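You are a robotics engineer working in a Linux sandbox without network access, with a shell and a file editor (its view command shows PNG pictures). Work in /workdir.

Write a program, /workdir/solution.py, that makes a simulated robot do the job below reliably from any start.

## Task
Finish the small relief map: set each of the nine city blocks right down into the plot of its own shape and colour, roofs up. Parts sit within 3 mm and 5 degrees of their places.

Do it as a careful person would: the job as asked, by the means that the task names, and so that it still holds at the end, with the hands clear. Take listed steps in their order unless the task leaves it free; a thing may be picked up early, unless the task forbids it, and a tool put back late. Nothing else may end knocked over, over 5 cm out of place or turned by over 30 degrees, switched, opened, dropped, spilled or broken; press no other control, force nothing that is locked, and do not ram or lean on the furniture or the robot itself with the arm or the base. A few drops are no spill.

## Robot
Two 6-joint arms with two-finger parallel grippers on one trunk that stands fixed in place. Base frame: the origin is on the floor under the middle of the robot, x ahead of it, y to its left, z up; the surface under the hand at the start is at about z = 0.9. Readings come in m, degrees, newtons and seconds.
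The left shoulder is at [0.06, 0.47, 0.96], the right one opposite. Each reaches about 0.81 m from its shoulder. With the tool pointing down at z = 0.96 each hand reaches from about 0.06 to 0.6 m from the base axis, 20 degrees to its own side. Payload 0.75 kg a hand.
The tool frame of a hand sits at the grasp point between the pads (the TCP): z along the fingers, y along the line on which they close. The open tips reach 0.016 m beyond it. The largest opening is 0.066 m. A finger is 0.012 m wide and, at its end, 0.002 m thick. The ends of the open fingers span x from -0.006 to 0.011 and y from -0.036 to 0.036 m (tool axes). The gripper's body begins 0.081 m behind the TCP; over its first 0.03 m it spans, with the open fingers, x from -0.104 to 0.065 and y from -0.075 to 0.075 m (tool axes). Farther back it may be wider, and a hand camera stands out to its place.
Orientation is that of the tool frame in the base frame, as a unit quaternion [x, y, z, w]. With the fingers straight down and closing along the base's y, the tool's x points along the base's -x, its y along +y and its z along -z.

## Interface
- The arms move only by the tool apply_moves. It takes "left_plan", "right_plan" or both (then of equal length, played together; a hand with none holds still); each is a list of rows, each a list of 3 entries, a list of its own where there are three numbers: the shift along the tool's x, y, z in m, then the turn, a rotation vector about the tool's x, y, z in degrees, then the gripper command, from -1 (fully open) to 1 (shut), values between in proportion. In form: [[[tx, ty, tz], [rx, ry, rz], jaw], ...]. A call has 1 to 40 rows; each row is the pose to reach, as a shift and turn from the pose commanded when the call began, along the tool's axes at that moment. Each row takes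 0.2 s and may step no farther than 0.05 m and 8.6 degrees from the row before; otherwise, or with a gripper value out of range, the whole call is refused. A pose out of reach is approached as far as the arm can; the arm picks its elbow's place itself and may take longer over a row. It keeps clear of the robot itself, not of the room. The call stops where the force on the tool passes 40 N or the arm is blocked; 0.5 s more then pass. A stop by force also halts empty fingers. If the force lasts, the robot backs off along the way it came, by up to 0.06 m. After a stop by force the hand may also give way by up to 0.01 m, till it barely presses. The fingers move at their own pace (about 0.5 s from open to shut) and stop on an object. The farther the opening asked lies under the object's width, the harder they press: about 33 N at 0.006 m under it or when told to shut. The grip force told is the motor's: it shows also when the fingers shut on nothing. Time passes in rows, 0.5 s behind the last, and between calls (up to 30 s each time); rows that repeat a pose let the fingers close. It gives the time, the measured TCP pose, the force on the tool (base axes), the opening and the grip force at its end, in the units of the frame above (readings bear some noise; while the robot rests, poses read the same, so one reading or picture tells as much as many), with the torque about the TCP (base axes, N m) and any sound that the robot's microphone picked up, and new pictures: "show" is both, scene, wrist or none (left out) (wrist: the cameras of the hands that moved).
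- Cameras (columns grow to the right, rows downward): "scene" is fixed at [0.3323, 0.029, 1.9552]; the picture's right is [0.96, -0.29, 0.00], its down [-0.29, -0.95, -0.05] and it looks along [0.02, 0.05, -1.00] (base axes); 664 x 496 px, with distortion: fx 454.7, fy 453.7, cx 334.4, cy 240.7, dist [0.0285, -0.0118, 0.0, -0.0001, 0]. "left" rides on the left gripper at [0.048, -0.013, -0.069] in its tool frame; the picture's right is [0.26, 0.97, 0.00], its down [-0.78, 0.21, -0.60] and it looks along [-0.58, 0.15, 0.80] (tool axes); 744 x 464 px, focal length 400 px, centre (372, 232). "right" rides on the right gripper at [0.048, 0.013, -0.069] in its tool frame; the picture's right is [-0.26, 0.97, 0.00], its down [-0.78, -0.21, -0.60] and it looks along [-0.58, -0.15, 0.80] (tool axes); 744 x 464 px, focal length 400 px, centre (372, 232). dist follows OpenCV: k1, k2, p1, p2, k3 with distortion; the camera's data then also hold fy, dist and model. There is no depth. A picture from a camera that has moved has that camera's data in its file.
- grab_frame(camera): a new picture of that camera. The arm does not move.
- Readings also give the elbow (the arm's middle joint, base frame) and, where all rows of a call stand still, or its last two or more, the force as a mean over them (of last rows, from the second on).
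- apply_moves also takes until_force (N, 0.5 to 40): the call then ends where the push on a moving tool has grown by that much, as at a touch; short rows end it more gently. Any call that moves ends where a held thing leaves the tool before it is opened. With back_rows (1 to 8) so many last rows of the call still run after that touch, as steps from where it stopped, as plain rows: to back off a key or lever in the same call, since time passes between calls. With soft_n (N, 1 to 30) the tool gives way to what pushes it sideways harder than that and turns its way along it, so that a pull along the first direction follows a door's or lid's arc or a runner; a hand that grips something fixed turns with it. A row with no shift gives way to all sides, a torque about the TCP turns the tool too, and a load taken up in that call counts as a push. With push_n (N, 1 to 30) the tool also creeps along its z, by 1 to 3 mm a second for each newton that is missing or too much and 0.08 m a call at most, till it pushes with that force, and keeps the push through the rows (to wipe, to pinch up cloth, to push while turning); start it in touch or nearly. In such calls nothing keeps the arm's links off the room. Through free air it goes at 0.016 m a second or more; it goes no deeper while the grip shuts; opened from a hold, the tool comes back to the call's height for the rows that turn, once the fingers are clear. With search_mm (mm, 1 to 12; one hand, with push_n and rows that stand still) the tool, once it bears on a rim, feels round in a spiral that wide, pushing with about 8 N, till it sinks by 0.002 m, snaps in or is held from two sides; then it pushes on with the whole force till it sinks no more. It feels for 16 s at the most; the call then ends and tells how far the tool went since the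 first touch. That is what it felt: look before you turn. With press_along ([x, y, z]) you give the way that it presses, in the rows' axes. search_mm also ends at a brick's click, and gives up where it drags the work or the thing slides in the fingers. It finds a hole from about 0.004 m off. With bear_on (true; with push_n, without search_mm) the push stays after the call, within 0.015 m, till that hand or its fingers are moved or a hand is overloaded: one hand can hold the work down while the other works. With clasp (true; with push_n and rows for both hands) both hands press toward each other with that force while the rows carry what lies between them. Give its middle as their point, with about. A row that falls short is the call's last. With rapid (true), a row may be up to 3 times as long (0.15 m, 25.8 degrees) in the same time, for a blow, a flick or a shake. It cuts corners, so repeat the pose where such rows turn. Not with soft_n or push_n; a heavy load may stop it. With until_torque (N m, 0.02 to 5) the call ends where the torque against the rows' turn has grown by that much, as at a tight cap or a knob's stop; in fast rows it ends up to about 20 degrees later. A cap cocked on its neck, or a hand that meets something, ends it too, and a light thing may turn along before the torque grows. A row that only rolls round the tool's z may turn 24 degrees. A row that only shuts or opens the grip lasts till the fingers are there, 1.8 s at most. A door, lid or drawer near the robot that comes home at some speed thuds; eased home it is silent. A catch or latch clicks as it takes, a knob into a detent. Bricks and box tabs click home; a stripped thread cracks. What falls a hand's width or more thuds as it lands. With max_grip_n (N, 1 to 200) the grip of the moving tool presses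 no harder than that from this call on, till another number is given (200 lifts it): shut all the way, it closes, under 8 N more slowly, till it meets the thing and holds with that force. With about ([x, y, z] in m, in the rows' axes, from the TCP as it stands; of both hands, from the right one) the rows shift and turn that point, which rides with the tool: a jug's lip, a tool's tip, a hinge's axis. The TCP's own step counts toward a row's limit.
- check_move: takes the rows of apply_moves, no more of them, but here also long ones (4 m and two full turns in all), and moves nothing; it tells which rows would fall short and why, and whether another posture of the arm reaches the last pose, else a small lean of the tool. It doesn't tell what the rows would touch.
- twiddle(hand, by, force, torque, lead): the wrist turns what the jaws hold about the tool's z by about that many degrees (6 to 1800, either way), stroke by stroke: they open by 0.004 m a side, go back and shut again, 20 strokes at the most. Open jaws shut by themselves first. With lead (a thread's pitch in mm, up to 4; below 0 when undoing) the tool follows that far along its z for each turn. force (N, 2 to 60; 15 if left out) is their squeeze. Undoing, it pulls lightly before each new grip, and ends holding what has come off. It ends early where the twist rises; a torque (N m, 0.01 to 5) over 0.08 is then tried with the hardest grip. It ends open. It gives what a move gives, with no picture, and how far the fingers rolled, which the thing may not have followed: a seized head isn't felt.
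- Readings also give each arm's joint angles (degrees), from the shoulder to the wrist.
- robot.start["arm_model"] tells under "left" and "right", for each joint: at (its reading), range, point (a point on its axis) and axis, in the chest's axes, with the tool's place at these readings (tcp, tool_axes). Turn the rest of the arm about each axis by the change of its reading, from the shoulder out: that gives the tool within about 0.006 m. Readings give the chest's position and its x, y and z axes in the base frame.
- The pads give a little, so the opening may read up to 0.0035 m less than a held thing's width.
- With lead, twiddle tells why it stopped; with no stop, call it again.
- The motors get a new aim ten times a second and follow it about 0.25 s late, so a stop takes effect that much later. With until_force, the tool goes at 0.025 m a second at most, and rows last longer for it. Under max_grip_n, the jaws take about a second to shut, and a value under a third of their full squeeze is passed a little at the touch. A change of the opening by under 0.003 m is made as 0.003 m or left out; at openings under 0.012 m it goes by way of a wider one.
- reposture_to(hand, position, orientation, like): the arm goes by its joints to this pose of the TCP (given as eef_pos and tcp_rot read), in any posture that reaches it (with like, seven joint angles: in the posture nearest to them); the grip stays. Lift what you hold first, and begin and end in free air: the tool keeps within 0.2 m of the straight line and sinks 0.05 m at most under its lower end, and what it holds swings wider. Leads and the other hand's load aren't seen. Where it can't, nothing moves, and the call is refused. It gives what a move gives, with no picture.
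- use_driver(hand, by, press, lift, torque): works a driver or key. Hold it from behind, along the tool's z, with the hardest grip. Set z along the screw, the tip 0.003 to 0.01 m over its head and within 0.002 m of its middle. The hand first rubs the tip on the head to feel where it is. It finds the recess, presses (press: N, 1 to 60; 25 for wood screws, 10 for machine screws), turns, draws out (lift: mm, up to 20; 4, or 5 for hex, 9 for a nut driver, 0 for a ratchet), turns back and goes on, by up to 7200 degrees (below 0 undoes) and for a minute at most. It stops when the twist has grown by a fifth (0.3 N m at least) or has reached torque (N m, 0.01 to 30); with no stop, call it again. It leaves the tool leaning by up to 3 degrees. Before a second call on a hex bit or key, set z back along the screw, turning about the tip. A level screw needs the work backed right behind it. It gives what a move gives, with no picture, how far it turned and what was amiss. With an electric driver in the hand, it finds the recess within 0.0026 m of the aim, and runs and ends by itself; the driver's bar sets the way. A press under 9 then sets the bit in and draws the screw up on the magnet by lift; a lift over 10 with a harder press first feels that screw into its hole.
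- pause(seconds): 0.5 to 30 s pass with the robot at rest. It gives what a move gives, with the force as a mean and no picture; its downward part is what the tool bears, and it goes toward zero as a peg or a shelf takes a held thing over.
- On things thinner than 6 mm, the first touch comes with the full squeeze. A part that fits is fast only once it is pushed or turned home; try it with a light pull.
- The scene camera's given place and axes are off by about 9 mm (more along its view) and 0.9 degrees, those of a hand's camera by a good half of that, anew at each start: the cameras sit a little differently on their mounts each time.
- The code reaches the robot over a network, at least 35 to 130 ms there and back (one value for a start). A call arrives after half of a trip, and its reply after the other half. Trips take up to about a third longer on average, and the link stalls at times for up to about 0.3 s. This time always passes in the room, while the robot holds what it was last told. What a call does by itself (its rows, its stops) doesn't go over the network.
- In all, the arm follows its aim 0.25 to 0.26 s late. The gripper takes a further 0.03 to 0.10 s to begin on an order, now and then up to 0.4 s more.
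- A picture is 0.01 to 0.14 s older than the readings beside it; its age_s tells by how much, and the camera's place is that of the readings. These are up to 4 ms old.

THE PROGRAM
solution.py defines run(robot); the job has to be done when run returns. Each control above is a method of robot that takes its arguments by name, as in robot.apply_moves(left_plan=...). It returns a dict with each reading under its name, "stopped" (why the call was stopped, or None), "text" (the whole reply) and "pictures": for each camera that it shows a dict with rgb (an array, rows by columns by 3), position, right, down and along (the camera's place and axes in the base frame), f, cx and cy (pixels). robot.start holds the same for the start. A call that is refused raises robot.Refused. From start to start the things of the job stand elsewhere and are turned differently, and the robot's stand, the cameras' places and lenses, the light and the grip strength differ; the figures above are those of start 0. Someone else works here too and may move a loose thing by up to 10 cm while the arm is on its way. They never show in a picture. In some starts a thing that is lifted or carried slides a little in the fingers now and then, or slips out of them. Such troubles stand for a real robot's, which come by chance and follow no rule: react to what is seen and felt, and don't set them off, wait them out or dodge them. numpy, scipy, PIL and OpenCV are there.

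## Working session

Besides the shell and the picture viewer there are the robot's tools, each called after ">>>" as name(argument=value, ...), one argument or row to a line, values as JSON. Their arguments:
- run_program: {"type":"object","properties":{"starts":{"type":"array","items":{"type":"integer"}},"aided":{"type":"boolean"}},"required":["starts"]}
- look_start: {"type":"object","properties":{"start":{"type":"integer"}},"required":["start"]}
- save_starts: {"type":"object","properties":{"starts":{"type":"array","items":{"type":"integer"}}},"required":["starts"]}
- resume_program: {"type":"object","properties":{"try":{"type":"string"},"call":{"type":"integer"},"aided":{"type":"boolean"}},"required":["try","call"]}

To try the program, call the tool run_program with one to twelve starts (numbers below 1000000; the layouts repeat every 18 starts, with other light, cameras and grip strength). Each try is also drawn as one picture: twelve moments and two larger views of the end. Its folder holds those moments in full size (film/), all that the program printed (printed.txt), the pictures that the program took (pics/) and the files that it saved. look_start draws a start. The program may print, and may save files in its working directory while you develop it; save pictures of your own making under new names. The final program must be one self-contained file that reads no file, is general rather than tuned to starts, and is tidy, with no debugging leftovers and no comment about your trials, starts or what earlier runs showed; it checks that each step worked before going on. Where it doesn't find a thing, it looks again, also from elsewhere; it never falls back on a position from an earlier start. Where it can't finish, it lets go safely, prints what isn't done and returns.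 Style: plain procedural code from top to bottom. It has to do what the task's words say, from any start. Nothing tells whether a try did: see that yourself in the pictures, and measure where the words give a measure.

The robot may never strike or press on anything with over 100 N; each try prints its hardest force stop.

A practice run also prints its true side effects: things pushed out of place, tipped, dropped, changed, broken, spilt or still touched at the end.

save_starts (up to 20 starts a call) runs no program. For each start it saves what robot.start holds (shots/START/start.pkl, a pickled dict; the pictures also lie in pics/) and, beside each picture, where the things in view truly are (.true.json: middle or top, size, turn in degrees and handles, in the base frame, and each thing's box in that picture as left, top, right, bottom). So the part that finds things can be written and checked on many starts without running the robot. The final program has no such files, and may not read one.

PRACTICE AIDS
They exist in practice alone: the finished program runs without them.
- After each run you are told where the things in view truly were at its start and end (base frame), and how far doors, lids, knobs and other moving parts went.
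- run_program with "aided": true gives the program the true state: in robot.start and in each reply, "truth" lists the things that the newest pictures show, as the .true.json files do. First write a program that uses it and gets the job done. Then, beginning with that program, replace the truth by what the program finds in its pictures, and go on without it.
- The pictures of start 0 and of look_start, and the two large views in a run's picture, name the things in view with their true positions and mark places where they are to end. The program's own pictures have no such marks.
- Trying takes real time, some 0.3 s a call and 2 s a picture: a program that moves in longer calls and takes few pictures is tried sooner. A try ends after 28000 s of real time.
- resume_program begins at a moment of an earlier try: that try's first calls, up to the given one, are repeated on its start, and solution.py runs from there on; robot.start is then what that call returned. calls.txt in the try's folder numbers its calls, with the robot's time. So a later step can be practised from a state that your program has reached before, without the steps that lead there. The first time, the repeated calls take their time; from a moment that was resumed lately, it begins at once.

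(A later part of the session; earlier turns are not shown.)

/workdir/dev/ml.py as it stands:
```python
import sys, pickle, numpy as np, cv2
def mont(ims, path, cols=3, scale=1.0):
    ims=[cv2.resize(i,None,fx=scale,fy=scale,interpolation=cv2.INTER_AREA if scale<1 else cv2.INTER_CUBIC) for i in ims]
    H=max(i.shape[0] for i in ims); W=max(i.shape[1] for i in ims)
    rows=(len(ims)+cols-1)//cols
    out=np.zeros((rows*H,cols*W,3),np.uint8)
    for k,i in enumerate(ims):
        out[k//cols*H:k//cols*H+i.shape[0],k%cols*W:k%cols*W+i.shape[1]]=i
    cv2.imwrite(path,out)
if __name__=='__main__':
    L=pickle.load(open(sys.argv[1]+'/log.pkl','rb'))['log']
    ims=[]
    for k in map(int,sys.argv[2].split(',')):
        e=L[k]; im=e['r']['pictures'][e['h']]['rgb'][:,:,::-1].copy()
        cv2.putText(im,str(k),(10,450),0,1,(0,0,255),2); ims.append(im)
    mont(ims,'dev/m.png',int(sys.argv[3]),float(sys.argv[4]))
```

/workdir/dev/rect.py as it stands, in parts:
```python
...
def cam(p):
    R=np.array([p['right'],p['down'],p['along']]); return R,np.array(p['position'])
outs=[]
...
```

View /workdir/dev/m.png

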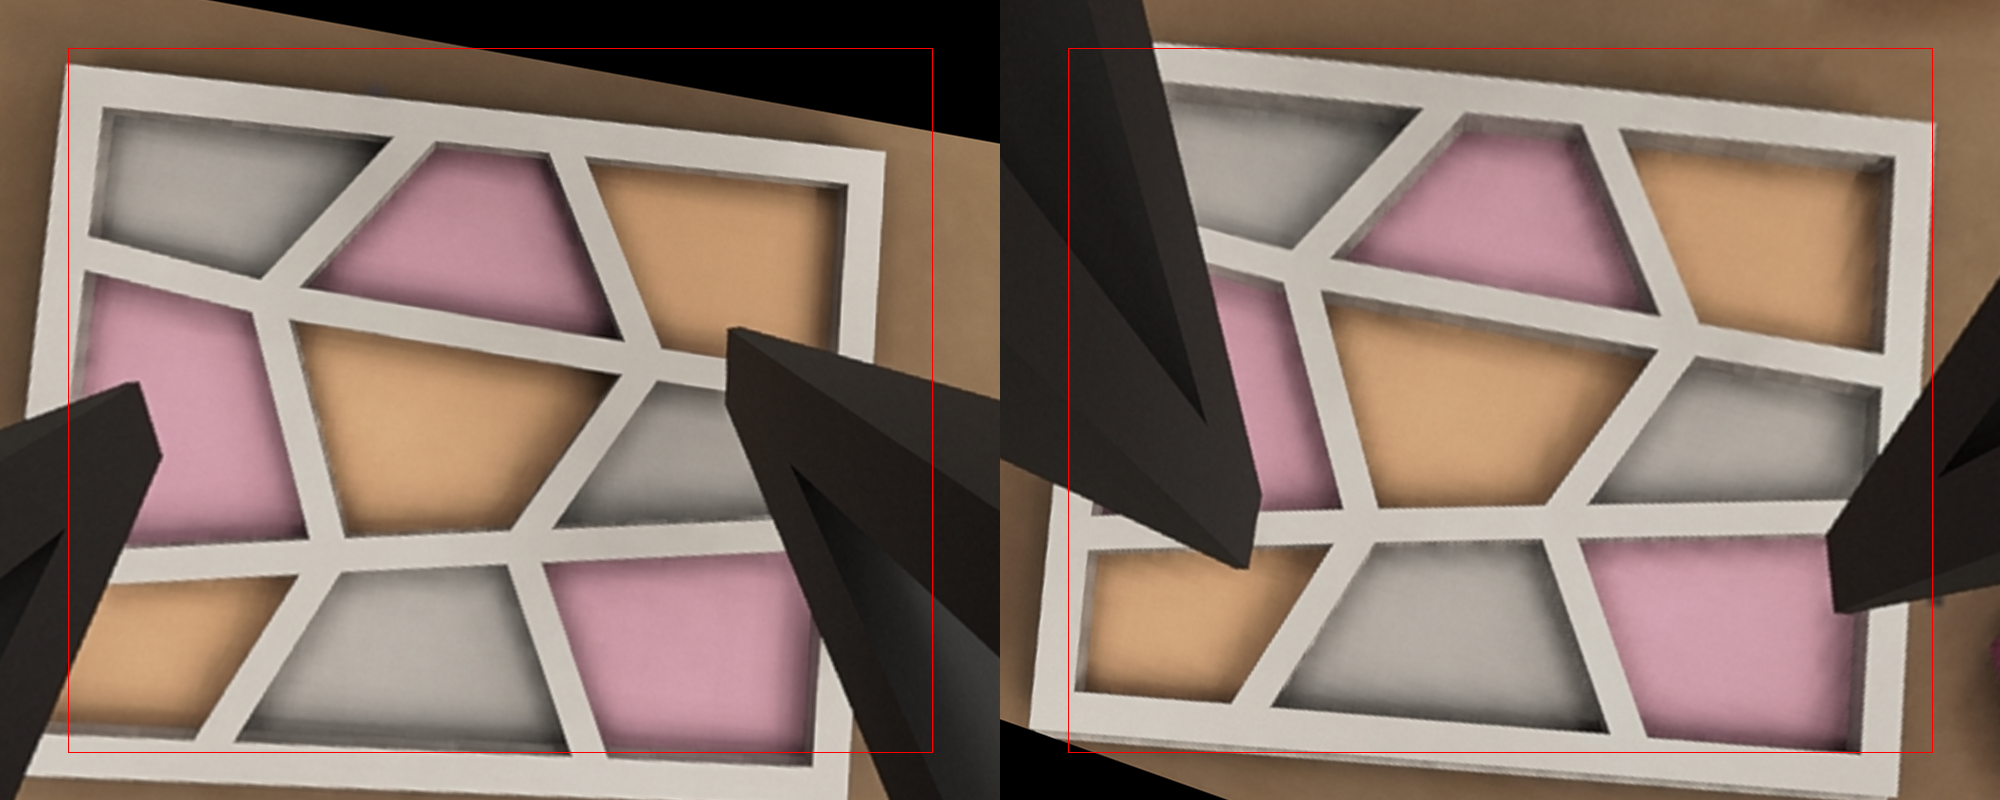

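```bash
cd /workdir; cat > dev/kin.py <<'E'
import numpy as np
from scipy.spatial.transform import Rotation as Rot

def rot(axis, deg):
    return Rot.from_euler(axis, deg, degrees=True).as_matrix()

def frame(R=np.eye(3), p=(0, 0, 0)):
    T = np.eye(4); T[:3, :3] = R; T[:3, 3] = p
    return T

def inv(T):
    return frame(T[:3, :3].T, -T[:3, :3].T @ T[:3, 3])

def pose(r, h):
    return frame(Rot.from_quat(r[h+'_tcp_rot']).as_matrix(), r[h+'_eef_pos'])

def mk(p, yaw, tilt):
    return frame(rot('z', yaw) @ rot('y', 180 - tilt), p)

SH = {'left': np.array([0.06, 0.47, 0.96]), 'right': np.array([0.06, -0.47, 0.96])}
UP, FORE, HAND, OFF = 0.3059, 0.3000, 0.1997, 11.31

def fk(h, q):
    """q: azimuth, shoulder, elbow, roll, pitch, turn (right arm's signs)"""
    A = rot('z', q[0])
    p = SH[h] + A @ rot('y', q[1] + OFF)[:, 2] * UP
    F = A @ rot('y', q[1] + q[2])
    R = F @ rot('z', q[3]) @ rot('y', q[4]) @ rot('z', q[5])
    return frame(R, p + F[:, 2] * FORE + R[:, 2] * HAND)

def ik(h, T):
    w = T[:3, 3] - HAND * T[:3, 2] - SH[h]
    d = np.linalg.norm(w)
    if d > UP + FORE: return None
    az = np.degrees(np.arctan2(w[1], w[0]))
    bend = np.degrees(np.arccos((d*d - UP**2 - FORE**2) / (2*UP*FORE)))
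    sh = np.degrees(np.arctan2(np.hypot(w[0], w[1]), w[2]) - np.arccos((d*d + UP**2 - FORE**2) / (2*UP*d))) - OFF
    el = bend + OFF
    M = (rot('z', az) @ rot('y', sh + el)).T @ T[:3, :3]
    return np.array([az, sh, el, np.degrees(np.arctan2(M[1, 2], M[0, 2])), np.degrees(np.arccos(M[2, 2])), np.degrees(np.arctan2(M[2, 1], -M[2, 0]))])

def joints(r, h):
    q = np.array(r[h + '_joint angles'])[[0, 1, 3, 4, 5, 6]]
    return q * ([-1, 1, 1, -1, 1, -1] if h == 'left' else 1)
E
cat > dev/t.py <<'E'
import pickle,sys; sys.path.insert(0,'dev')
from kin import *
L=pickle.load(open('runs/003_start7/log.pkl','rb'))['log']
np.set_printoptions(precision=2,suppress=True,linewidth=150)
for e in L[:22:2]+L[33:38]:
    h=e['h']; r=e['r']; T=pose(r,h); q=joints(r,h)
    print(h, ik(h,T)-q, (fk(h,q)-T)[:3,3]*1000)
E
python3 dev/t.py
```

```text
left [ 0.04 -0.19  0.17 -0.   -0.17 -0.  ] [ 0.29 -0.15  0.21]
right [ 0.02 -0.08  0.02 -0.01  0.01  0.  ] [ 0.23  0.06 -0.51]
right [-0.02  0.01 -0.04 -0.02  0.12  0.01] [ 0.    0.35 -0.16]
right [ 0.03 -0.13  0.22 -0.02 -0.09  0.18] [0.5  0.35 0.14]
right [-0.03 -0.06  0.01  0.06  0.11  0.04] [ 0.22  0.44 -0.29]
right [-0.03 -0.17  0.19  0.   -0.05  0.11] [ 0.31  0.66 -0.37]
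right [-0.   -0.09  0.11 -0.01  0.03  0.02] [ 0.41  0.45 -0.11]
right [ 0.06 -0.03  0.11 -0.06 -0.05  0.15] [0.43 0.02 0.31]
right [-0.04 -0.09  0.21 -0.04 -0.12  0.05] [0.11 0.7  0.39]
right [-0.02 -0.08  0.13 -0.06 -0.07  0.15] [0.04 0.52 0.08]
right [-0.06 -0.09  0.08  0.   -0.09  0.06] [-0.04  0.32 -0.06]
left [-0.05 -0.05  0.    0.06  0.   -0.02] [ 0.25  0.22 -0.44]
left [-0.02 -0.38  0.68  0.06 -0.44  0.02] [ 0.18 -0.17 -0.2 ]
left [-0.03 -0.26  0.4   0.11 -0.17 -0.02] [ 0.29 -0.37 -0.47]
left [ 0.08 -0.08  0.04 -0.08  0.09  0.12] [ 0.07 -0.62 -0.49]
left [ 0.07  0.   -0.04 -0.09  0.1   0.11] [-0.11 -0.34 -0.23]
```

```bash
cd /workdir; cat dev/kin.py > solution.py; cat >> solution.py <<'E'

import pickle
def run(robot):
    log = []
    cmd = {h: pose(robot.start, h) for h in ('left','right')}
    def go(h, T, jaw=-1, show='wrist', hold=3, tag=None):
        q0, q1 = ik(h, cmd[h]), ik(h, T)
        if q1 is None or abs(q1[5]) > 170 or q1[2] < 22 or q1[4] > 122 or q1[1] > 68: 
            print('skip', tag); return None
        n = int(max(np.linalg.norm(T[:3,3]-cmd[h][:3,3])/0.03, np.abs(q1-q0)[[0,3,4,5]].sum()/7.5))+1
        path = []
        for k in range(1,n+1):
            P = fk(h, q0+(q1-q0)*k/n); P[:3,3] = cmd[h][:3,3]+(T[:3,3]-cmd[h][:3,3])*k/n
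            path.append(P)
        path += [T]*hold
        while path:
            part, path = path[:20], path[20:]
            rows = []
            for P in part:
                D = inv(cmd[h]) @ P
                rows.append([D[:3,3].tolist(), Rot.from_matrix(D[:3,:3]).as_rotvec(degrees=True).tolist(), jaw])
            r = robot.apply_moves(**{h+'_plan': rows}, show='none' if path else show)
            cmd[h] = part[-1]
            if 'out of reach' in r['text'] or r['stopped']: print(tag, r['text']); cmd[h] = pose(r,h); break
        log.append(dict(h=h, cmd=T, r=r, jaw=jaw, tag=tag))
        return r
    things = robot.start['truth']
    c = np.array([t for t in things if 'board' in t['name']][0]['centre'])
    go('left', mk([0.2,0.5,1.15],0,0), show='none')
    go('right', mk([0.2,-0.5,1.15],0,0), show='both', tag='scene')
    for h,sg in (('right',1),('left',-1)):
        for jaw in (-0.5,0,0.5,1,-1):
            go(h, mk([0.37,-0.55 if sg>0 else 0.2,1.12],0,0), jaw=jaw, hold=5, tag='jaw')
        az = np.degrees(np.arctan2(*(c-SH[h])[1::-1]))
        u = np.array([np.cos(np.radians(az)), np.sin(np.radians(az)), 0])
        for back,z,rel,tilt in [(0.12,1.08,0,0),(0.1,1.03,0,10),(0.08,1.0,30,20),(0.08,1.03,90,0),(0.04,1.06,150,-25),(0.04,1.03,160,-30),(0.04,1.0,130,-20),(0.08,1.03,-90,0),(0.04,1.06,-150,-25),(0.04,1.03,-160,-30),(0.08,1.06,0,0)]:
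            p = c - back*u; p[2] = z
            go(h, mk(p, az+rel, tilt), tag='board', show='both' if rel in (90,160) else 'wrist')
        for k,t in enumerate(things):
            if 'block' in t['name'] and (t['centre'][1] - c[1])*sg < 0:
                p = np.array(t['centre'])
                az = np.degrees(np.arctan2(*(p-SH[h])[1::-1]))
                for rel,tilt,z in ((-150,-25,0.975),(-90,0,0.96),(-30,0,0.965),(30,-10,0.975),(90,-20,0.975),(150,-10,0.965)):
                    T = mk([p[0],p[1],0.915],az+rel,tilt)
                    d = np.array([-0.048,-0.013*sg,0.069]); d = T[:3,:3]@d
                    T[:3,3] -= d*(z-0.915)/abs(d[2])*np.array([0.7,0.7,1])
                    if np.hypot(T[0,3]-0.674,T[1,3]+0.195) < 0.17: continue
                    go(h, T, tag=('block',k))
        go(h, mk([0.2,-0.5*sg,1.15],0,0), show='both', tag='scene')
    pickle.dump(dict(start=robot.start, log=log), open('log.pkl','wb'))
E
```

```text
(no output)
```

>>> run_program(
  starts=[2,3,11],
  aided=true,
)

```text
start 2: the program ran to its end; ended at 325 s after 95 calls; force stops 0; side effects: none; picture: runs/004_start2/film.png
truly, at the start (base frame, m): small map board middle [0.401, -0.159, 0.909], turned -91.0 degrees; orange city block middle [0.481, -0.477, 0.912], turned 102.0 degrees; grey city block middle [0.493, 0.023, 0.913], turned -31.0 degrees; pink city block middle [0.328, -0.343, 0.912], turned -165.0 degrees; pink city block middle [0.318, 0.15, 0.912], turned -7.0 degrees; orange city block middle [0.314, -0.443, 0.912], turned -1.0 degrees; grey city block middle [0.469, 0.121, 0.913], turned 147.0 degrees; grey city block middle [0.406, -0.443, 0.912], turned 93.0 degrees; pink city block middle [0.311, 0.037,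 0.913], turned -99.0 degrees; orange city block middle [0.473, -0.342, 0.912], turned 8.0 degrees; water glass middle [0.674, -0.195, 0.98], turned -90.0 degrees
truly, at the end (base frame, m): small map board middle [0.401, -0.159, 0.909], turned -91.0 degrees; orange city block middle [0.481, -0.477, 0.912], turned 102.0 degrees; grey city block middle [0.493, 0.023, 0.913], turned -31.0 degrees; pink city block middle [0.328, -0.343, 0.912], turned -165.0 degrees; pink city block middle [0.318, 0.15, 0.912], turned -7.0 degrees; orange city block middle [0.314, -0.443, 0.912], turned -1.0 degrees; grey city block middle [0.469, 0.121, 0.913], turned 147.0 degrees; grey city block middle [0.406, -0.443, 0.912], turned 93.0 degrees; pink city block middle [0.311, 0.037, 0.913], turned -99.0 degrees; orange city block middle [0.473, -0.342, 0.912], turned 8.0 degrees
skip board
skip board
skip board
skip board
skip board
skip board
skip board
skip board
skip board
skip board
skip board
skip ('block', 2)
skip ('block', 2)
skip ('block', 2)
skip ('block', 2)
skip ('block', 2)

start 3: the program ran to its end; ended at 311 s after 91 calls; force stops 0; side effects: none; picture: runs/004_start3/film.png
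truly, at the start (base frame, m): small map board middle [0.409, -0.138, 0.909], turned -174.0 degrees; orange city block middle [0.552, -0.323, 0.912], turned 82.0 degrees; grey city block middle [0.435, 0.035, 0.913], turned -78.0 degrees; pink city block middle [0.329, -0.318, 0.912], turned 167.0 degrees; pink city block middle [0.308, 0.108, 0.912], turned 63.0 degrees; orange city block middle [0.325, -0.438, 0.912], turned -2.0 degrees; grey city block middle [0.502, 0.054, 0.913], turned -89.0 degrees; grey city block middle [0.433, -0.456, 0.912], turned 89.0 degrees; pink city block middle [0.319, 0.018, 0.913], turned 169.0 degrees; orange city block middle [0.452, -0.313, 0.912], turned -18.0 degrees; water glass middle [0.674, -0.195, 0.98], turned -90.0 degrees
truly, at the end (base frame, m): small map board middle [0.409, -0.138, 0.909], turned -174.0 degrees; orange city block middle [0.552, -0.323, 0.912], turned 82.0 degrees; grey city block middle [0.435, 0.035, 0.913], turned -78.0 degrees; pink city block middle [0.329, -0.318, 0.912], turned 167.0 degrees; pink city block middle [0.308, 0.108, 0.912], turned 63.0 degrees; orange city block middle [0.325, -0.438, 0.912], turned -2.0 degrees; grey city block middle [0.502, 0.054, 0.913], turned -89.0 degrees; grey city block middle [0.444, -0.402, 0.912], turned 90.0 degrees; pink city block middle [0.319, 0.018, 0.913], turned 169.0 degrees; orange city block middle [0.452, -0.313, 0.912], turned -18.0 degrees
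skip board
skip board
skip board
skip board
skip board
skip board
skip board
skip board
skip board
skip board
skip board
skip ('block', 2)
skip ('block', 2)
skip ('block', 6)
skip ('block', 6)
skip ('block', 6)
skip ('block', 6)
skip ('block', 6)

start 11: the program ran to its end; ended at 338 s after 100 calls; force stops 0; side effects: none; picture: runs/004_start11/film.png
truly, at the start (base frame, m): small map board middle [0.397, -0.045, 0.909], turned 165.0 degrees; orange city block middle [0.522, -0.285, 0.912], turned 90.0 degrees; grey city block middle [0.473, 0.121, 0.913], turned 21.0 degrees; pink city block middle [0.335, -0.219, 0.912], turned -164.0 degrees; pink city block middle [0.335, 0.246, 0.912], turned 92.0 degrees; orange city block middle [0.307, -0.315, 0.912], turned -9.0 degrees; grey city block middle [0.505, 0.22, 0.913], turned 96.0 degrees; grey city block middle [0.413, -0.366, 0.912], turned 95.0 degrees; pink city block middle [0.354, 0.146, 0.913], turned 167.0 degrees; orange city block middle [0.511, -0.21, 0.912], turned -2.0 degrees; yellow paint dish middle [0.631, -0.362, 0.918], turned 70.0 degrees; test sheet middle [0.66, 0.16, 0.9], its own corners [[0.56, 0.312, 0.9], [0.55, 0.015, 0.9], [0.76, 0.008, 0.9], [0.77, 0.305, 0.902]], 100% lying open
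truly, at the end (base frame, m): small map board middle [0.397, -0.045, 0.909], turned 165.0 degrees; orange city block middle [0.522, -0.285, 0.912], turned 90.0 degrees; grey city block middle [0.473, 0.121, 0.913], turned 21.0 degrees; pink city block middle [0.335, -0.219, 0.912], turned -164.0 degrees; pink city block middle [0.335, 0.246, 0.912], turned 92.0 degrees; orange city block middle [0.307, -0.315, 0.912], turned -9.0 degrees; grey city block middle [0.505, 0.22, 0.913], turned 96.0 degrees; grey city block middle [0.413, -0.366, 0.912], turned 95.0 degrees; pink city block middle [0.354, 0.146, 0.913], turned 167.0 degrees; orange city block middle [0.511, -0.21, 0.912], turned -2.0 degrees
skip board
```

```bash
cd /workdir; python3 - <<'E'
import pickle,sys,cv2; sys.path.insert(0,'dev')
from ml import mont
L=pickle.load(open('runs/004_start11/log.pkl','rb'))['log']
print([(k,e['h'][0],e['tag']) for k,e in enumerate(L)])
ims=[]
for k,e in enumerate(L):
    if e['tag']=='jaw' and e['jaw'] in (-1,0,1):
        im=e['r']['pictures'][e['h']]['rgb'][:,:,::-1]
        im=(255*(im/255)**0.55).astype('uint8'); ims.append(im); print(e['r'][e['h']+'_width'])
mont(ims,'dev/m.png',3,0.85)
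E
```

```text
[(0, 'l', None), (1, 'r', 'scene'), (2, 'r', 'jaw'), (3, 'r', 'jaw'), (4, 'r', 'jaw'), (5, 'r', 'jaw'), (6, 'r', 'jaw'), (7, 'r', 'board'), (8, 'r', 'board'), (9, 'r', 'board'), (10, 'r', 'board'), (11, 'r', 'board'), (12, 'r', 'board'), (13, 'r', 'board'), (14, 'r', 'board'), (15, 'r', 'board'), (16, 'r', 'board'), (17, 'r', 'board'), (18, 'r', ('block', 1)), (19, 'r', ('block', 1)), (20, 'r', ('block', 1)), (21, 'r', ('block', 3)), (22, 'r', ('block', 3)), (23, 'r', ('block', 3)), (24, 'r', ('block', 3)), (25, 'r', ('block', 3)), (26, 'r', ('block', 3)), (27, 'r', ('block', 5)), (28, 'r', ('block', 5)), (29, 'r', ('block', 5)), (30, 'r', ('block', 5)), (31, 'r', ('block', 5)), (32, 'r', ('block', 5)), (33, 'r', ('block', 7)), (34, 'r', ('block', 7)), (35, 'r', ('block', 7)), (36, 'r', ('block', 7)), (37, 'r', ('block', 7)), (38, 'r', ('block', 7)), (39, 'r', ('block', 9)), (40, 'r', ('block', 9)), (41, 'r', 'scene'), (42, 'l', 'jaw'), (43, 'l', 'jaw'), (44, 'l', 'jaw'), (45, 'l', 'jaw'), (46, 'l', 'jaw'), (47, 'l', 'board'), (48, 'l', 'board'), (49, 'l', 'board'), (50, 'l', 'board'), (51, 'l', 'board'), (52, 'l', 'board'), (53, 'l', 'board'), (54, 'l', 'board'), (55, 'l', 'board'), (56, 'l', 'board'), (57, 'l', ('block', 2)), (58, 'l', ('block', 2)), (59, 'l', ('block', 2)), (60, 'l', ('block', 2)), (61, 'l', ('block', 2)), (62, 'l', ('block', 2)), (63, 'l', ('block', 4)), (64, 'l', ('block', 4)), (65, 'l', ('block', 4)), (66, 'l', ('block', 4)), (67, 'l', ('block', 4)), (68, 'l', ('block', 4)), (69, 'l', ('block', 6)), (70, 'l', ('block', 6)), (71, 'l', ('block', 6)), (72, 'l', ('block', 6)), (73, 'l', ('block', 6)), (74, 'l', ('block', 6)), (75, 'l', ('block', 8)), (76, 'l', ('block', 8)), (77, 'l', ('block', 8)), (78, 'l', ('block', 8)), (79, 'l', ('block',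 8)), (80, 'l', ('block', 8)), (81, 'l', 'scene')]
0.033
0.0
0.0661
0.033
0.0
0.0661
```

View /workdir/dev/m.png

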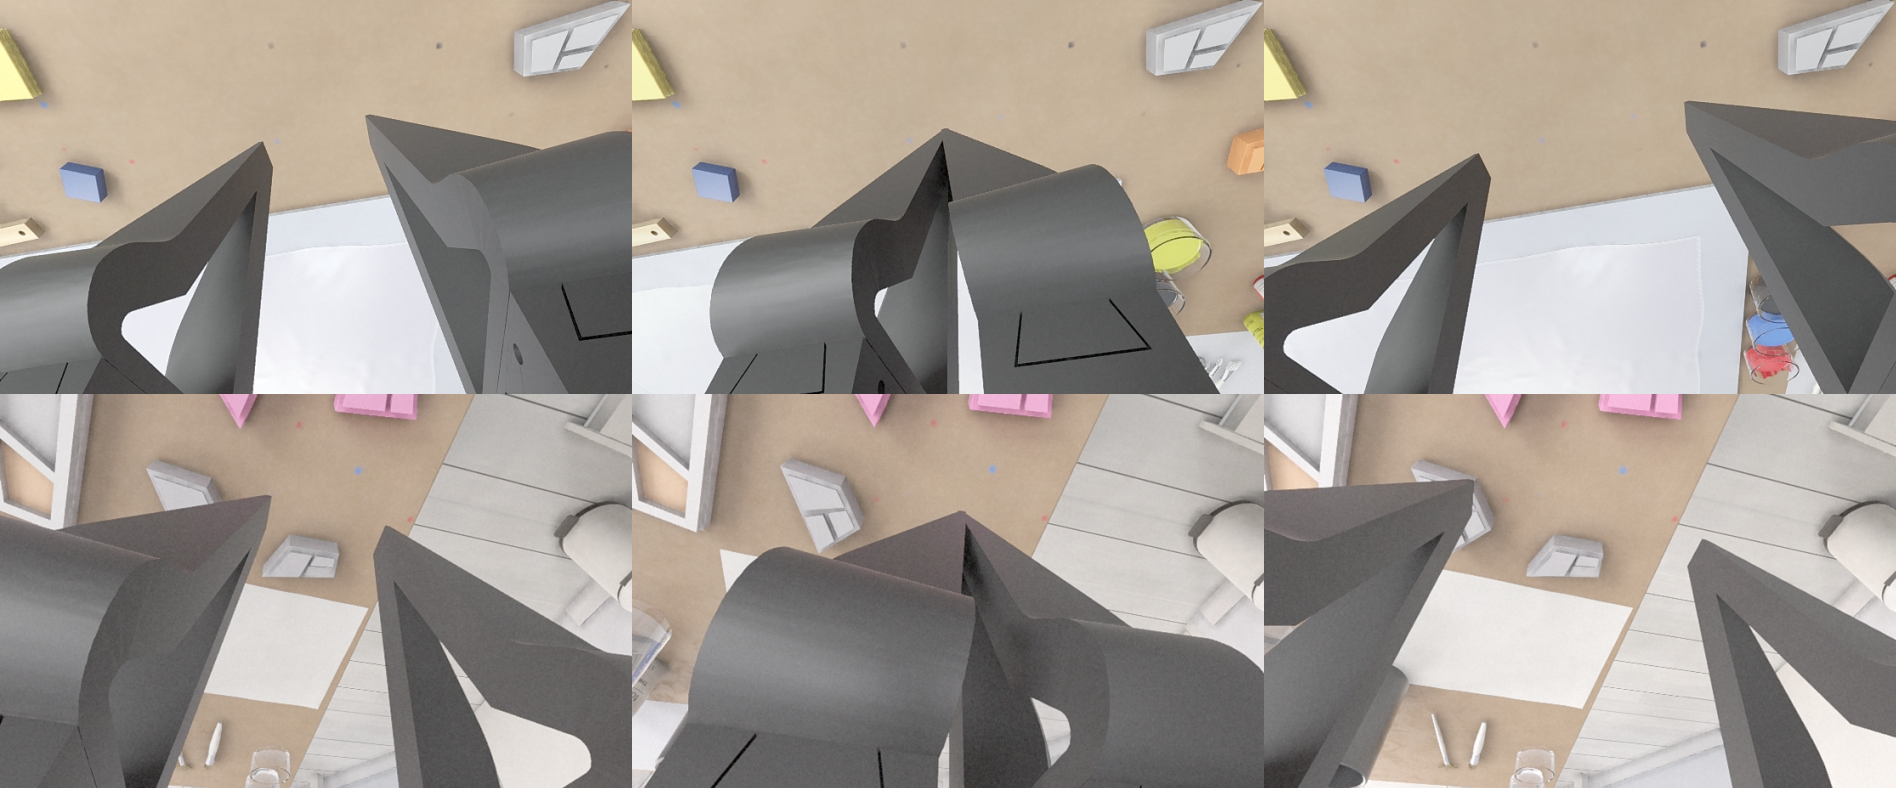

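```bash
cd /workdir; cat > dev/vis.py <<'E'
import cv2
import numpy as np
from kin import *

def apply(T, P):
    return P @ T[:3, :3].T + T[:3, 3]

def twist(v):
    return frame(Rot.from_rotvec(v[3:]).as_matrix(), v[:3])

def untwist(T):
    return np.r_[T[:3, 3], Rot.from_matrix(T[:3, :3]).as_rotvec()]

def make_view(pic):
    R = np.array([pic['right'], pic['down'], pic['along']], float).T
    img = cv2.GaussianBlur(np.asarray(pic['rgb'], np.float32), (0, 0), 0.7)
    return dict(img=img, T=frame(Rot.from_matrix(R).as_matrix(), pic['position']), f=np.array([pic['f'], pic.get('fy', pic['f'])]),
                c=np.array([pic['cx'], pic['cy']]) - 0.5, dist=np.array(pic.get('dist', np.zeros(5)), float))

def project(view, P):
    x = P[..., :2] / np.maximum(P[..., 2:], 1e-3)
    k = view['dist']
    if k.any():
        r2 = np.minimum((x ** 2).sum(-1, keepdims=True), 2.0)
        x = x * (1 + r2 * (k[0] + r2 * (k[1] + r2 * k[4])))
    return x * view['f'] + view['c']

def sample(img, uv):
    flat = uv.reshape(-1, 2).astype(np.float32)
    n = len(flat)
    flat = np.pad(flat, ((0, -n % 1024 or 1024), (0, 0))).reshape(-1, 1024, 2)
    out = cv2.remap(img, flat, None, cv2.INTER_LINEAR, borderMode=cv2.BORDER_REPLICATE)
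    return out.reshape((-1,) + img.shape[2:])[:n].reshape(uv.shape[:-1] + img.shape[2:])

def inside(view, uv, margin=3):
    h, w = view['img'].shape[:2]
    return (uv[..., 0] > margin) & (uv[..., 0] < w - 1 - margin) & (uv[..., 1] > margin) & (uv[..., 1] < h - 1 - margin)

def ring(quad, z):
    P = np.c_[quad, np.full(len(quad), z)]
    return np.stack([P, np.roll(P, -1, 0)], 1)

def prism_edges(quad, z0, z1):
    lo, hi = ring(quad, z0), ring(quad, z1)
    return np.concatenate([hi, lo, np.stack([lo[:, 0], hi[:, 0]], 1)])

def prism_planes(quad, z0, z1):
    e = np.roll(quad, -1, 0) - quad
    n = np.c_[e[:, 1], -e[:, 0]] / np.linalg.norm(e, axis=1)[:, None]
    return np.vstack([np.c_[n, np.zeros(4), (n * quad).sum(1)], [0, 0, 1, z1], [0, 0, -1, -z0]])

def move_planes(T, planes, grow=0.0):
    n = planes[..., :3] @ T[:3, :3].T
    return np.concatenate([n, (planes[..., 3] + n @ T[:3, 3] + grow)[..., None]], -1)

def hidden(P, solids):
    """Which camera-frame points lie behind one of the convex solids."""
    if not len(solids):
        return np.zeros(len(P), bool)
    a = (P @ solids[..., :3].reshape(-1, 3).T).reshape(len(P), *solids.shape[:2])
    t = solids[..., 3] / np.where(np.abs(a) < 1e-12, 1e-12, a)
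    return (np.where(a < 0, t, 0).max(2) < np.where(a >= 0, t, 1).min(2).clip(max=1)).any(1)

def edge_points(view, edges, T, solids, step):
    """Visible points along the edges: object points, edge numbers, pixels, normals."""
    length = np.linalg.norm(edges[:, 1] - edges[:, 0], axis=1)
    depth = np.maximum(np.linalg.norm(apply(T, edges.mean(1)), axis=1), 0.05)
    count = np.maximum((length / depth * view['f'][0] / step).astype(int), 1)
    k = np.repeat(np.arange(len(edges)), count)
    s = (np.arange(len(k)) - np.repeat(np.cumsum(count) - count, count) + 1) / (count[k] + 1)
    d = edges[k, 1] - edges[k, 0]
    P = edges[k, 0] + s[:, None] * d
    C = apply(T, P)
    uv = project(view, C)
    t = project(view, apply(T, P + 0.01 * d)) - uv
    t /= np.linalg.norm(t, axis=1)[:, None] + 1e-12
    ok = inside(view, uv) & (C[:, 2] > 0.02)
    ok[ok] = ~hidden(C[ok], solids)
    return P[ok], k[ok], uv[ok], np.c_[-t[:, 1], t[:, 0]][ok]

def profiles(img, uv, n, reach):
    s = np.arange(-reach - 2, reach + 3)
    t = np.c_[n[:, 1], -n[:, 0]]
    g = uv[:, None, None] + s[None, :, None, None] * n[:, None, None] + np.array([-1.5, 0, 1.5])[None, None, :, None] * t[:, None, None]
    p = sample(img, g).mean(2)
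    return (p[:, 2:] - p[:, :-2]) / 2

def peaks(g, reach):
    s = np.arange(-reach, reach + 1)
    mid = g[:, 1:-1]
    score = np.where((mid >= g[:, :-2]) & (mid >= g[:, 2:]), np.sqrt(np.maximum(mid, 0)), 0) * np.exp(-0.5 * (s / reach) ** 2)
    i = score.argmax(1); j = np.arange(len(g))
    a, b, c = g[j, i], g[j, i + 1], g[j, i + 2]
    return s[i] + np.clip(0.5 * (a - c) / np.minimum(a - 2 * b + c, -1e-6), -0.5, 0.5), np.where(score[j, i] > 0, b, 0)

def pose_jacobian(view, T, P, n):
    C = apply(T, P)
    a = n * view['f'] / C[:, 2:]
    g = np.c_[a, -(a * C[:, :2]).sum(1) / C[:, 2]] @ T[:3, :3]
    return np.c_[g, np.cross(P, g)]

def solve_pose(view, T, P, n, target, weight, T0, info, scale):
    for _ in range(4):
        e = ((target - project(view, apply(T, P))) * n).sum(1)
        w = weight / (1 + (e / scale) ** 2) ** 2 / scale ** 2
        J = pose_jacobian(view, T, P, n)
        H = J.T @ (J * w[:, None]) * 0.1 + info
        T = T @ twist(np.linalg.solve(H, J.T @ (w * e) * 0.1 + info @ untwist(inv(T) @ T0)))
    return T, H, e

def spread(mm, deg):
    return np.diag(1 / np.r_[np.ones(3) * mm / 1000, np.radians(np.ones(3) * deg)] ** 2)

def draw(view, edges, T, solids, im=None, col=(0, 255, 0), z=1):
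    if im is None:
        im = cv2.resize(view['img'][:, :, ::-1].astype(np.uint8), None, fx=z, fy=z, interpolation=cv2.INTER_CUBIC)
    for u in edge_points(view, edges, T, solids, 3)[2]:
        u = (u + 0.5) * z - 0.5
        cv2.circle(im, (int(round(u[0])), int(round(u[1]))), 0 if z < 3 else 1, col, -1)
    return im
E
cat > dev/board0.py <<'E'
import pickle,sys; sys.path.insert(0,'dev')
from vis import *
from ml import mont
from scipy.optimize import least_squares
np.set_printoptions(precision=2,suppress=True,linewidth=150)
px=np.array([[(104,107),(392,139),(261,278),(90,236)],[(435,143),(548,155),(623,343),(302,287)],[(584,157),(848,185),(838,375),(662,349)],[(85,271),(253,313),(307,539),(57,552)],[(290,321),(622,374),(511,529),(345,538)],[(657,380),(836,408),(828,517),(553,528)],[(52,587),(296,575),(197,739),(30,735)],[(341,573),(509,565),(572,756),(236,741)],[(541,563),(826,550),(812,767),(607,757)]],np.float32)
H=cv2.getPerspectiveTransform(np.float32([(67,65),(885,152),(847,806),(-12,775)]),np.float32([(-108,88),(108,88),(108,-88),(-108,-88)]))
plots=cv2.perspectiveTransform(px.reshape(-1,1,2),H).reshape(9,4,2)[:,::-1].astype(float)/1000
OUT=np.array([(-108,-88),(108,-88),(108,88),(-108,88)])/1000
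def bedges(plots): return np.concatenate([ring(OUT,0)]+[ring(q[::-1],0) for q in plots])
def template(plots,res):
    n=int(0.15/res); t=np.zeros((2*n+1,2*n+1),np.float32)
    f=lambda q:np.round((q/res+n)*16).astype(np.int32)
    cv2.fillPoly(t,[f(OUT*[1.08,1.1])],-0.5,shift=4); cv2.fillPoly(t,[f(OUT)],1,shift=4); cv2.fillPoly(t,[f(q) for q in plots],-0.5,shift=4)
    return cv2.GaussianBlur(t,(0,0),1.0)
def coarse(v,T):
    res=0.002; t=template(plots,res); n=t.shape[0]//2+25
    g=(np.mgrid[-n:n+1,-n:n+1][::-1].transpose(1,2,0))*res; g=np.dstack([g,0*g[...,0]])
    W=v['img'].min(2); best=None
    for tx,ty in [(0,0),(4,0),(-4,0),(0,4),(0,-4)]:
      for a in range(-10,11,2):
        T1=T@frame(rot('z',a)@rot('x',tx)@rot('y',ty)); uv=project(v,apply(T1,g)); w=sample(W,uv); ok=inside(v,uv)&(sample(v['img'].max(2),uv)>75)
        b=cv2.GaussianBlur(w*ok,(0,0),5)/(cv2.GaussianBlur(ok.astype(np.float32),(0,0),5)+1e-3)
        w=(np.clip((w-b)/20,-1,1)*ok).astype(np.float32)
        c=cv2.matchTemplate(w,t,cv2.TM_CCORR); _,m,_,l=cv2.minMaxLoc(c)
        if best is None or m>best[0]: best=(m,T1@frame(p=[(l[0]-25)*res,(l[1]-25)*res,0]))
    return best[1]
def fit(v,T,reaches):
    W=v['img'].min(2); dark=cv2.dilate((v['img'].max(2)<70).astype(np.float32),np.ones((3,3)))
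    T0=T
    for reach in reaches:
        P,k,uv,n=edge_points(v,bedges(plots),T,[],6)
        g=-profiles(W,uv,n,reach); off,st=peaks(g,reach); tg=uv+off[:,None]*n
        w=np.clip(st/6,0,1)*(sample(dark,tg+3*n)<0.1)*(sample(dark,tg-3*n)<0.1)*(sample(W,tg-3*n)>0.75*np.percentile(sample(W,tg-3*n),80))
        T,Hh,e=solve_pose(v,T,P,n,tg,w,T0,spread(30,10),max(reach/3,0.7))
    ok=(w>0.5)&(np.abs(e)<2)
    return T,k[ok],tg[ok],e[ok]
data=[]
for run in ('003_start7','004_start2','004_start3','004_start11'):
    D=pickle.load(open(f'runs/{run}/log.pkl','rb')); b=D['start']['truth'][0]
    Tb=frame(rot('z',b['yaw']),[*b['centre'][:2],0.919])
    for i,e in enumerate(D['log']):
        if e.get('tag')=='board' or (run[2]=='3' and 1<=i<=14):
            v=make_view(e['r']['pictures'][e['h']]); T=coarse(v,inv(v['T'])@Tb)
            T,k,tg,er=fit(v,T,[20,14,10,8,6,4,4])
            data.append(dict(v=v,T=T,run=run,i=i,Tb=Tb,h=e['h'],q=joints(e['r'],e['h']),tool=pose(e['r'],e['h'])))
    del D
for it in range(3):
    for d in data: d['T'],d['k'],d['tg'],d['e']=fit(d['v'],d['T'],[6,4,3,3])
    good=[d for d in data if len(d['k'])>200 and d['e'].std()<(1 if it==0 else 0.6)]
    def res(x):
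        E=bedges(x[:72].reshape(9,4,2)/1000); out=[]
        for j,d in enumerate(good):
            C=apply(d['T']@twist(x[72+6*j:78+6*j]/1000),E); nn=np.cross(C[:,0],C[:,1]); nn/=np.linalg.norm(nn[:,:2],axis=1)[:,None]
            xy=(d['tg']-d['v']['c'])/d['v']['f']; out.append(((nn[d['k'],:2]*xy).sum(1)+nn[d['k'],2])*400)
        return np.concatenate(out)
    from scipy.sparse import lil_matrix
    N=sum(len(d['k']) for d in good); S=lil_matrix((N,72+6*len(good)),dtype=int); o=0
    for j,d in enumerate(good): S[o:o+len(d['k']),:72]=1; S[o:o+len(d['k']),72+6*j:78+6*j]=1; o+=len(d['k'])
    r=least_squares(res,np.r_[plots.ravel()*1000,np.zeros(6*len(good))],loss='soft_l1',f_scale=0.4,jac_sparsity=S,max_nfev=15)
    plots=r.x[:72].reshape(9,4,2)/1000
    print(len(good),len(data),r.fun.std())
print(plots.reshape(9,8)*1000)
for d in data:
    d['T'],d['k'],d['tg'],d['e']=fit(d['v'],d['T'],[4,3,3])
mont([draw(d['v'],bedges(plots),d['T'],[]) for d in data[::5]],'dev/m.png',3,0.85)
for d in data: d['Tread']=d['v']['T']; del d['v']
pickle.dump((plots,data),open('dev/board0.pkl','wb'))
E
time python3 dev/board0.py
```

```text
53 57 0.220693028732676
53 57 0.2104126890400184
53 57 0.21060996830744114
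[[-98.32  44.56 -55.26  37.35 -25.11  77.83 -98.38  77.7 ]
 [-45.53  36.39  39.71  29.45  15.51  77.83 -14.54  77.82]
 [ 49.57  28.64  98.04  25.08  98.04  77.86  25.01  77.83]
 [-98.22 -34.17 -36.72 -27.18 -56.65  29.04 -98.3   35.93]
 [-28.14 -26.19  13.61 -21.68  39.61  20.95 -47.35  28.02]
 [ 24.2  -20.55  98.04 -12.66  98.04  16.56  49.13  20.21]
 [-98.29 -77.73 -60.17 -77.8  -38.44 -35.91 -98.26 -42.71]
 [-50.6  -77.8   34.31 -77.91  13.52 -30.18 -28.29 -34.7 ]
 [ 43.51 -77.91  98.03 -77.88  98.02 -21.16  22.33 -29.24]]
real	1m31.749s
user	1m43.624s
sys	0m0.772s
```

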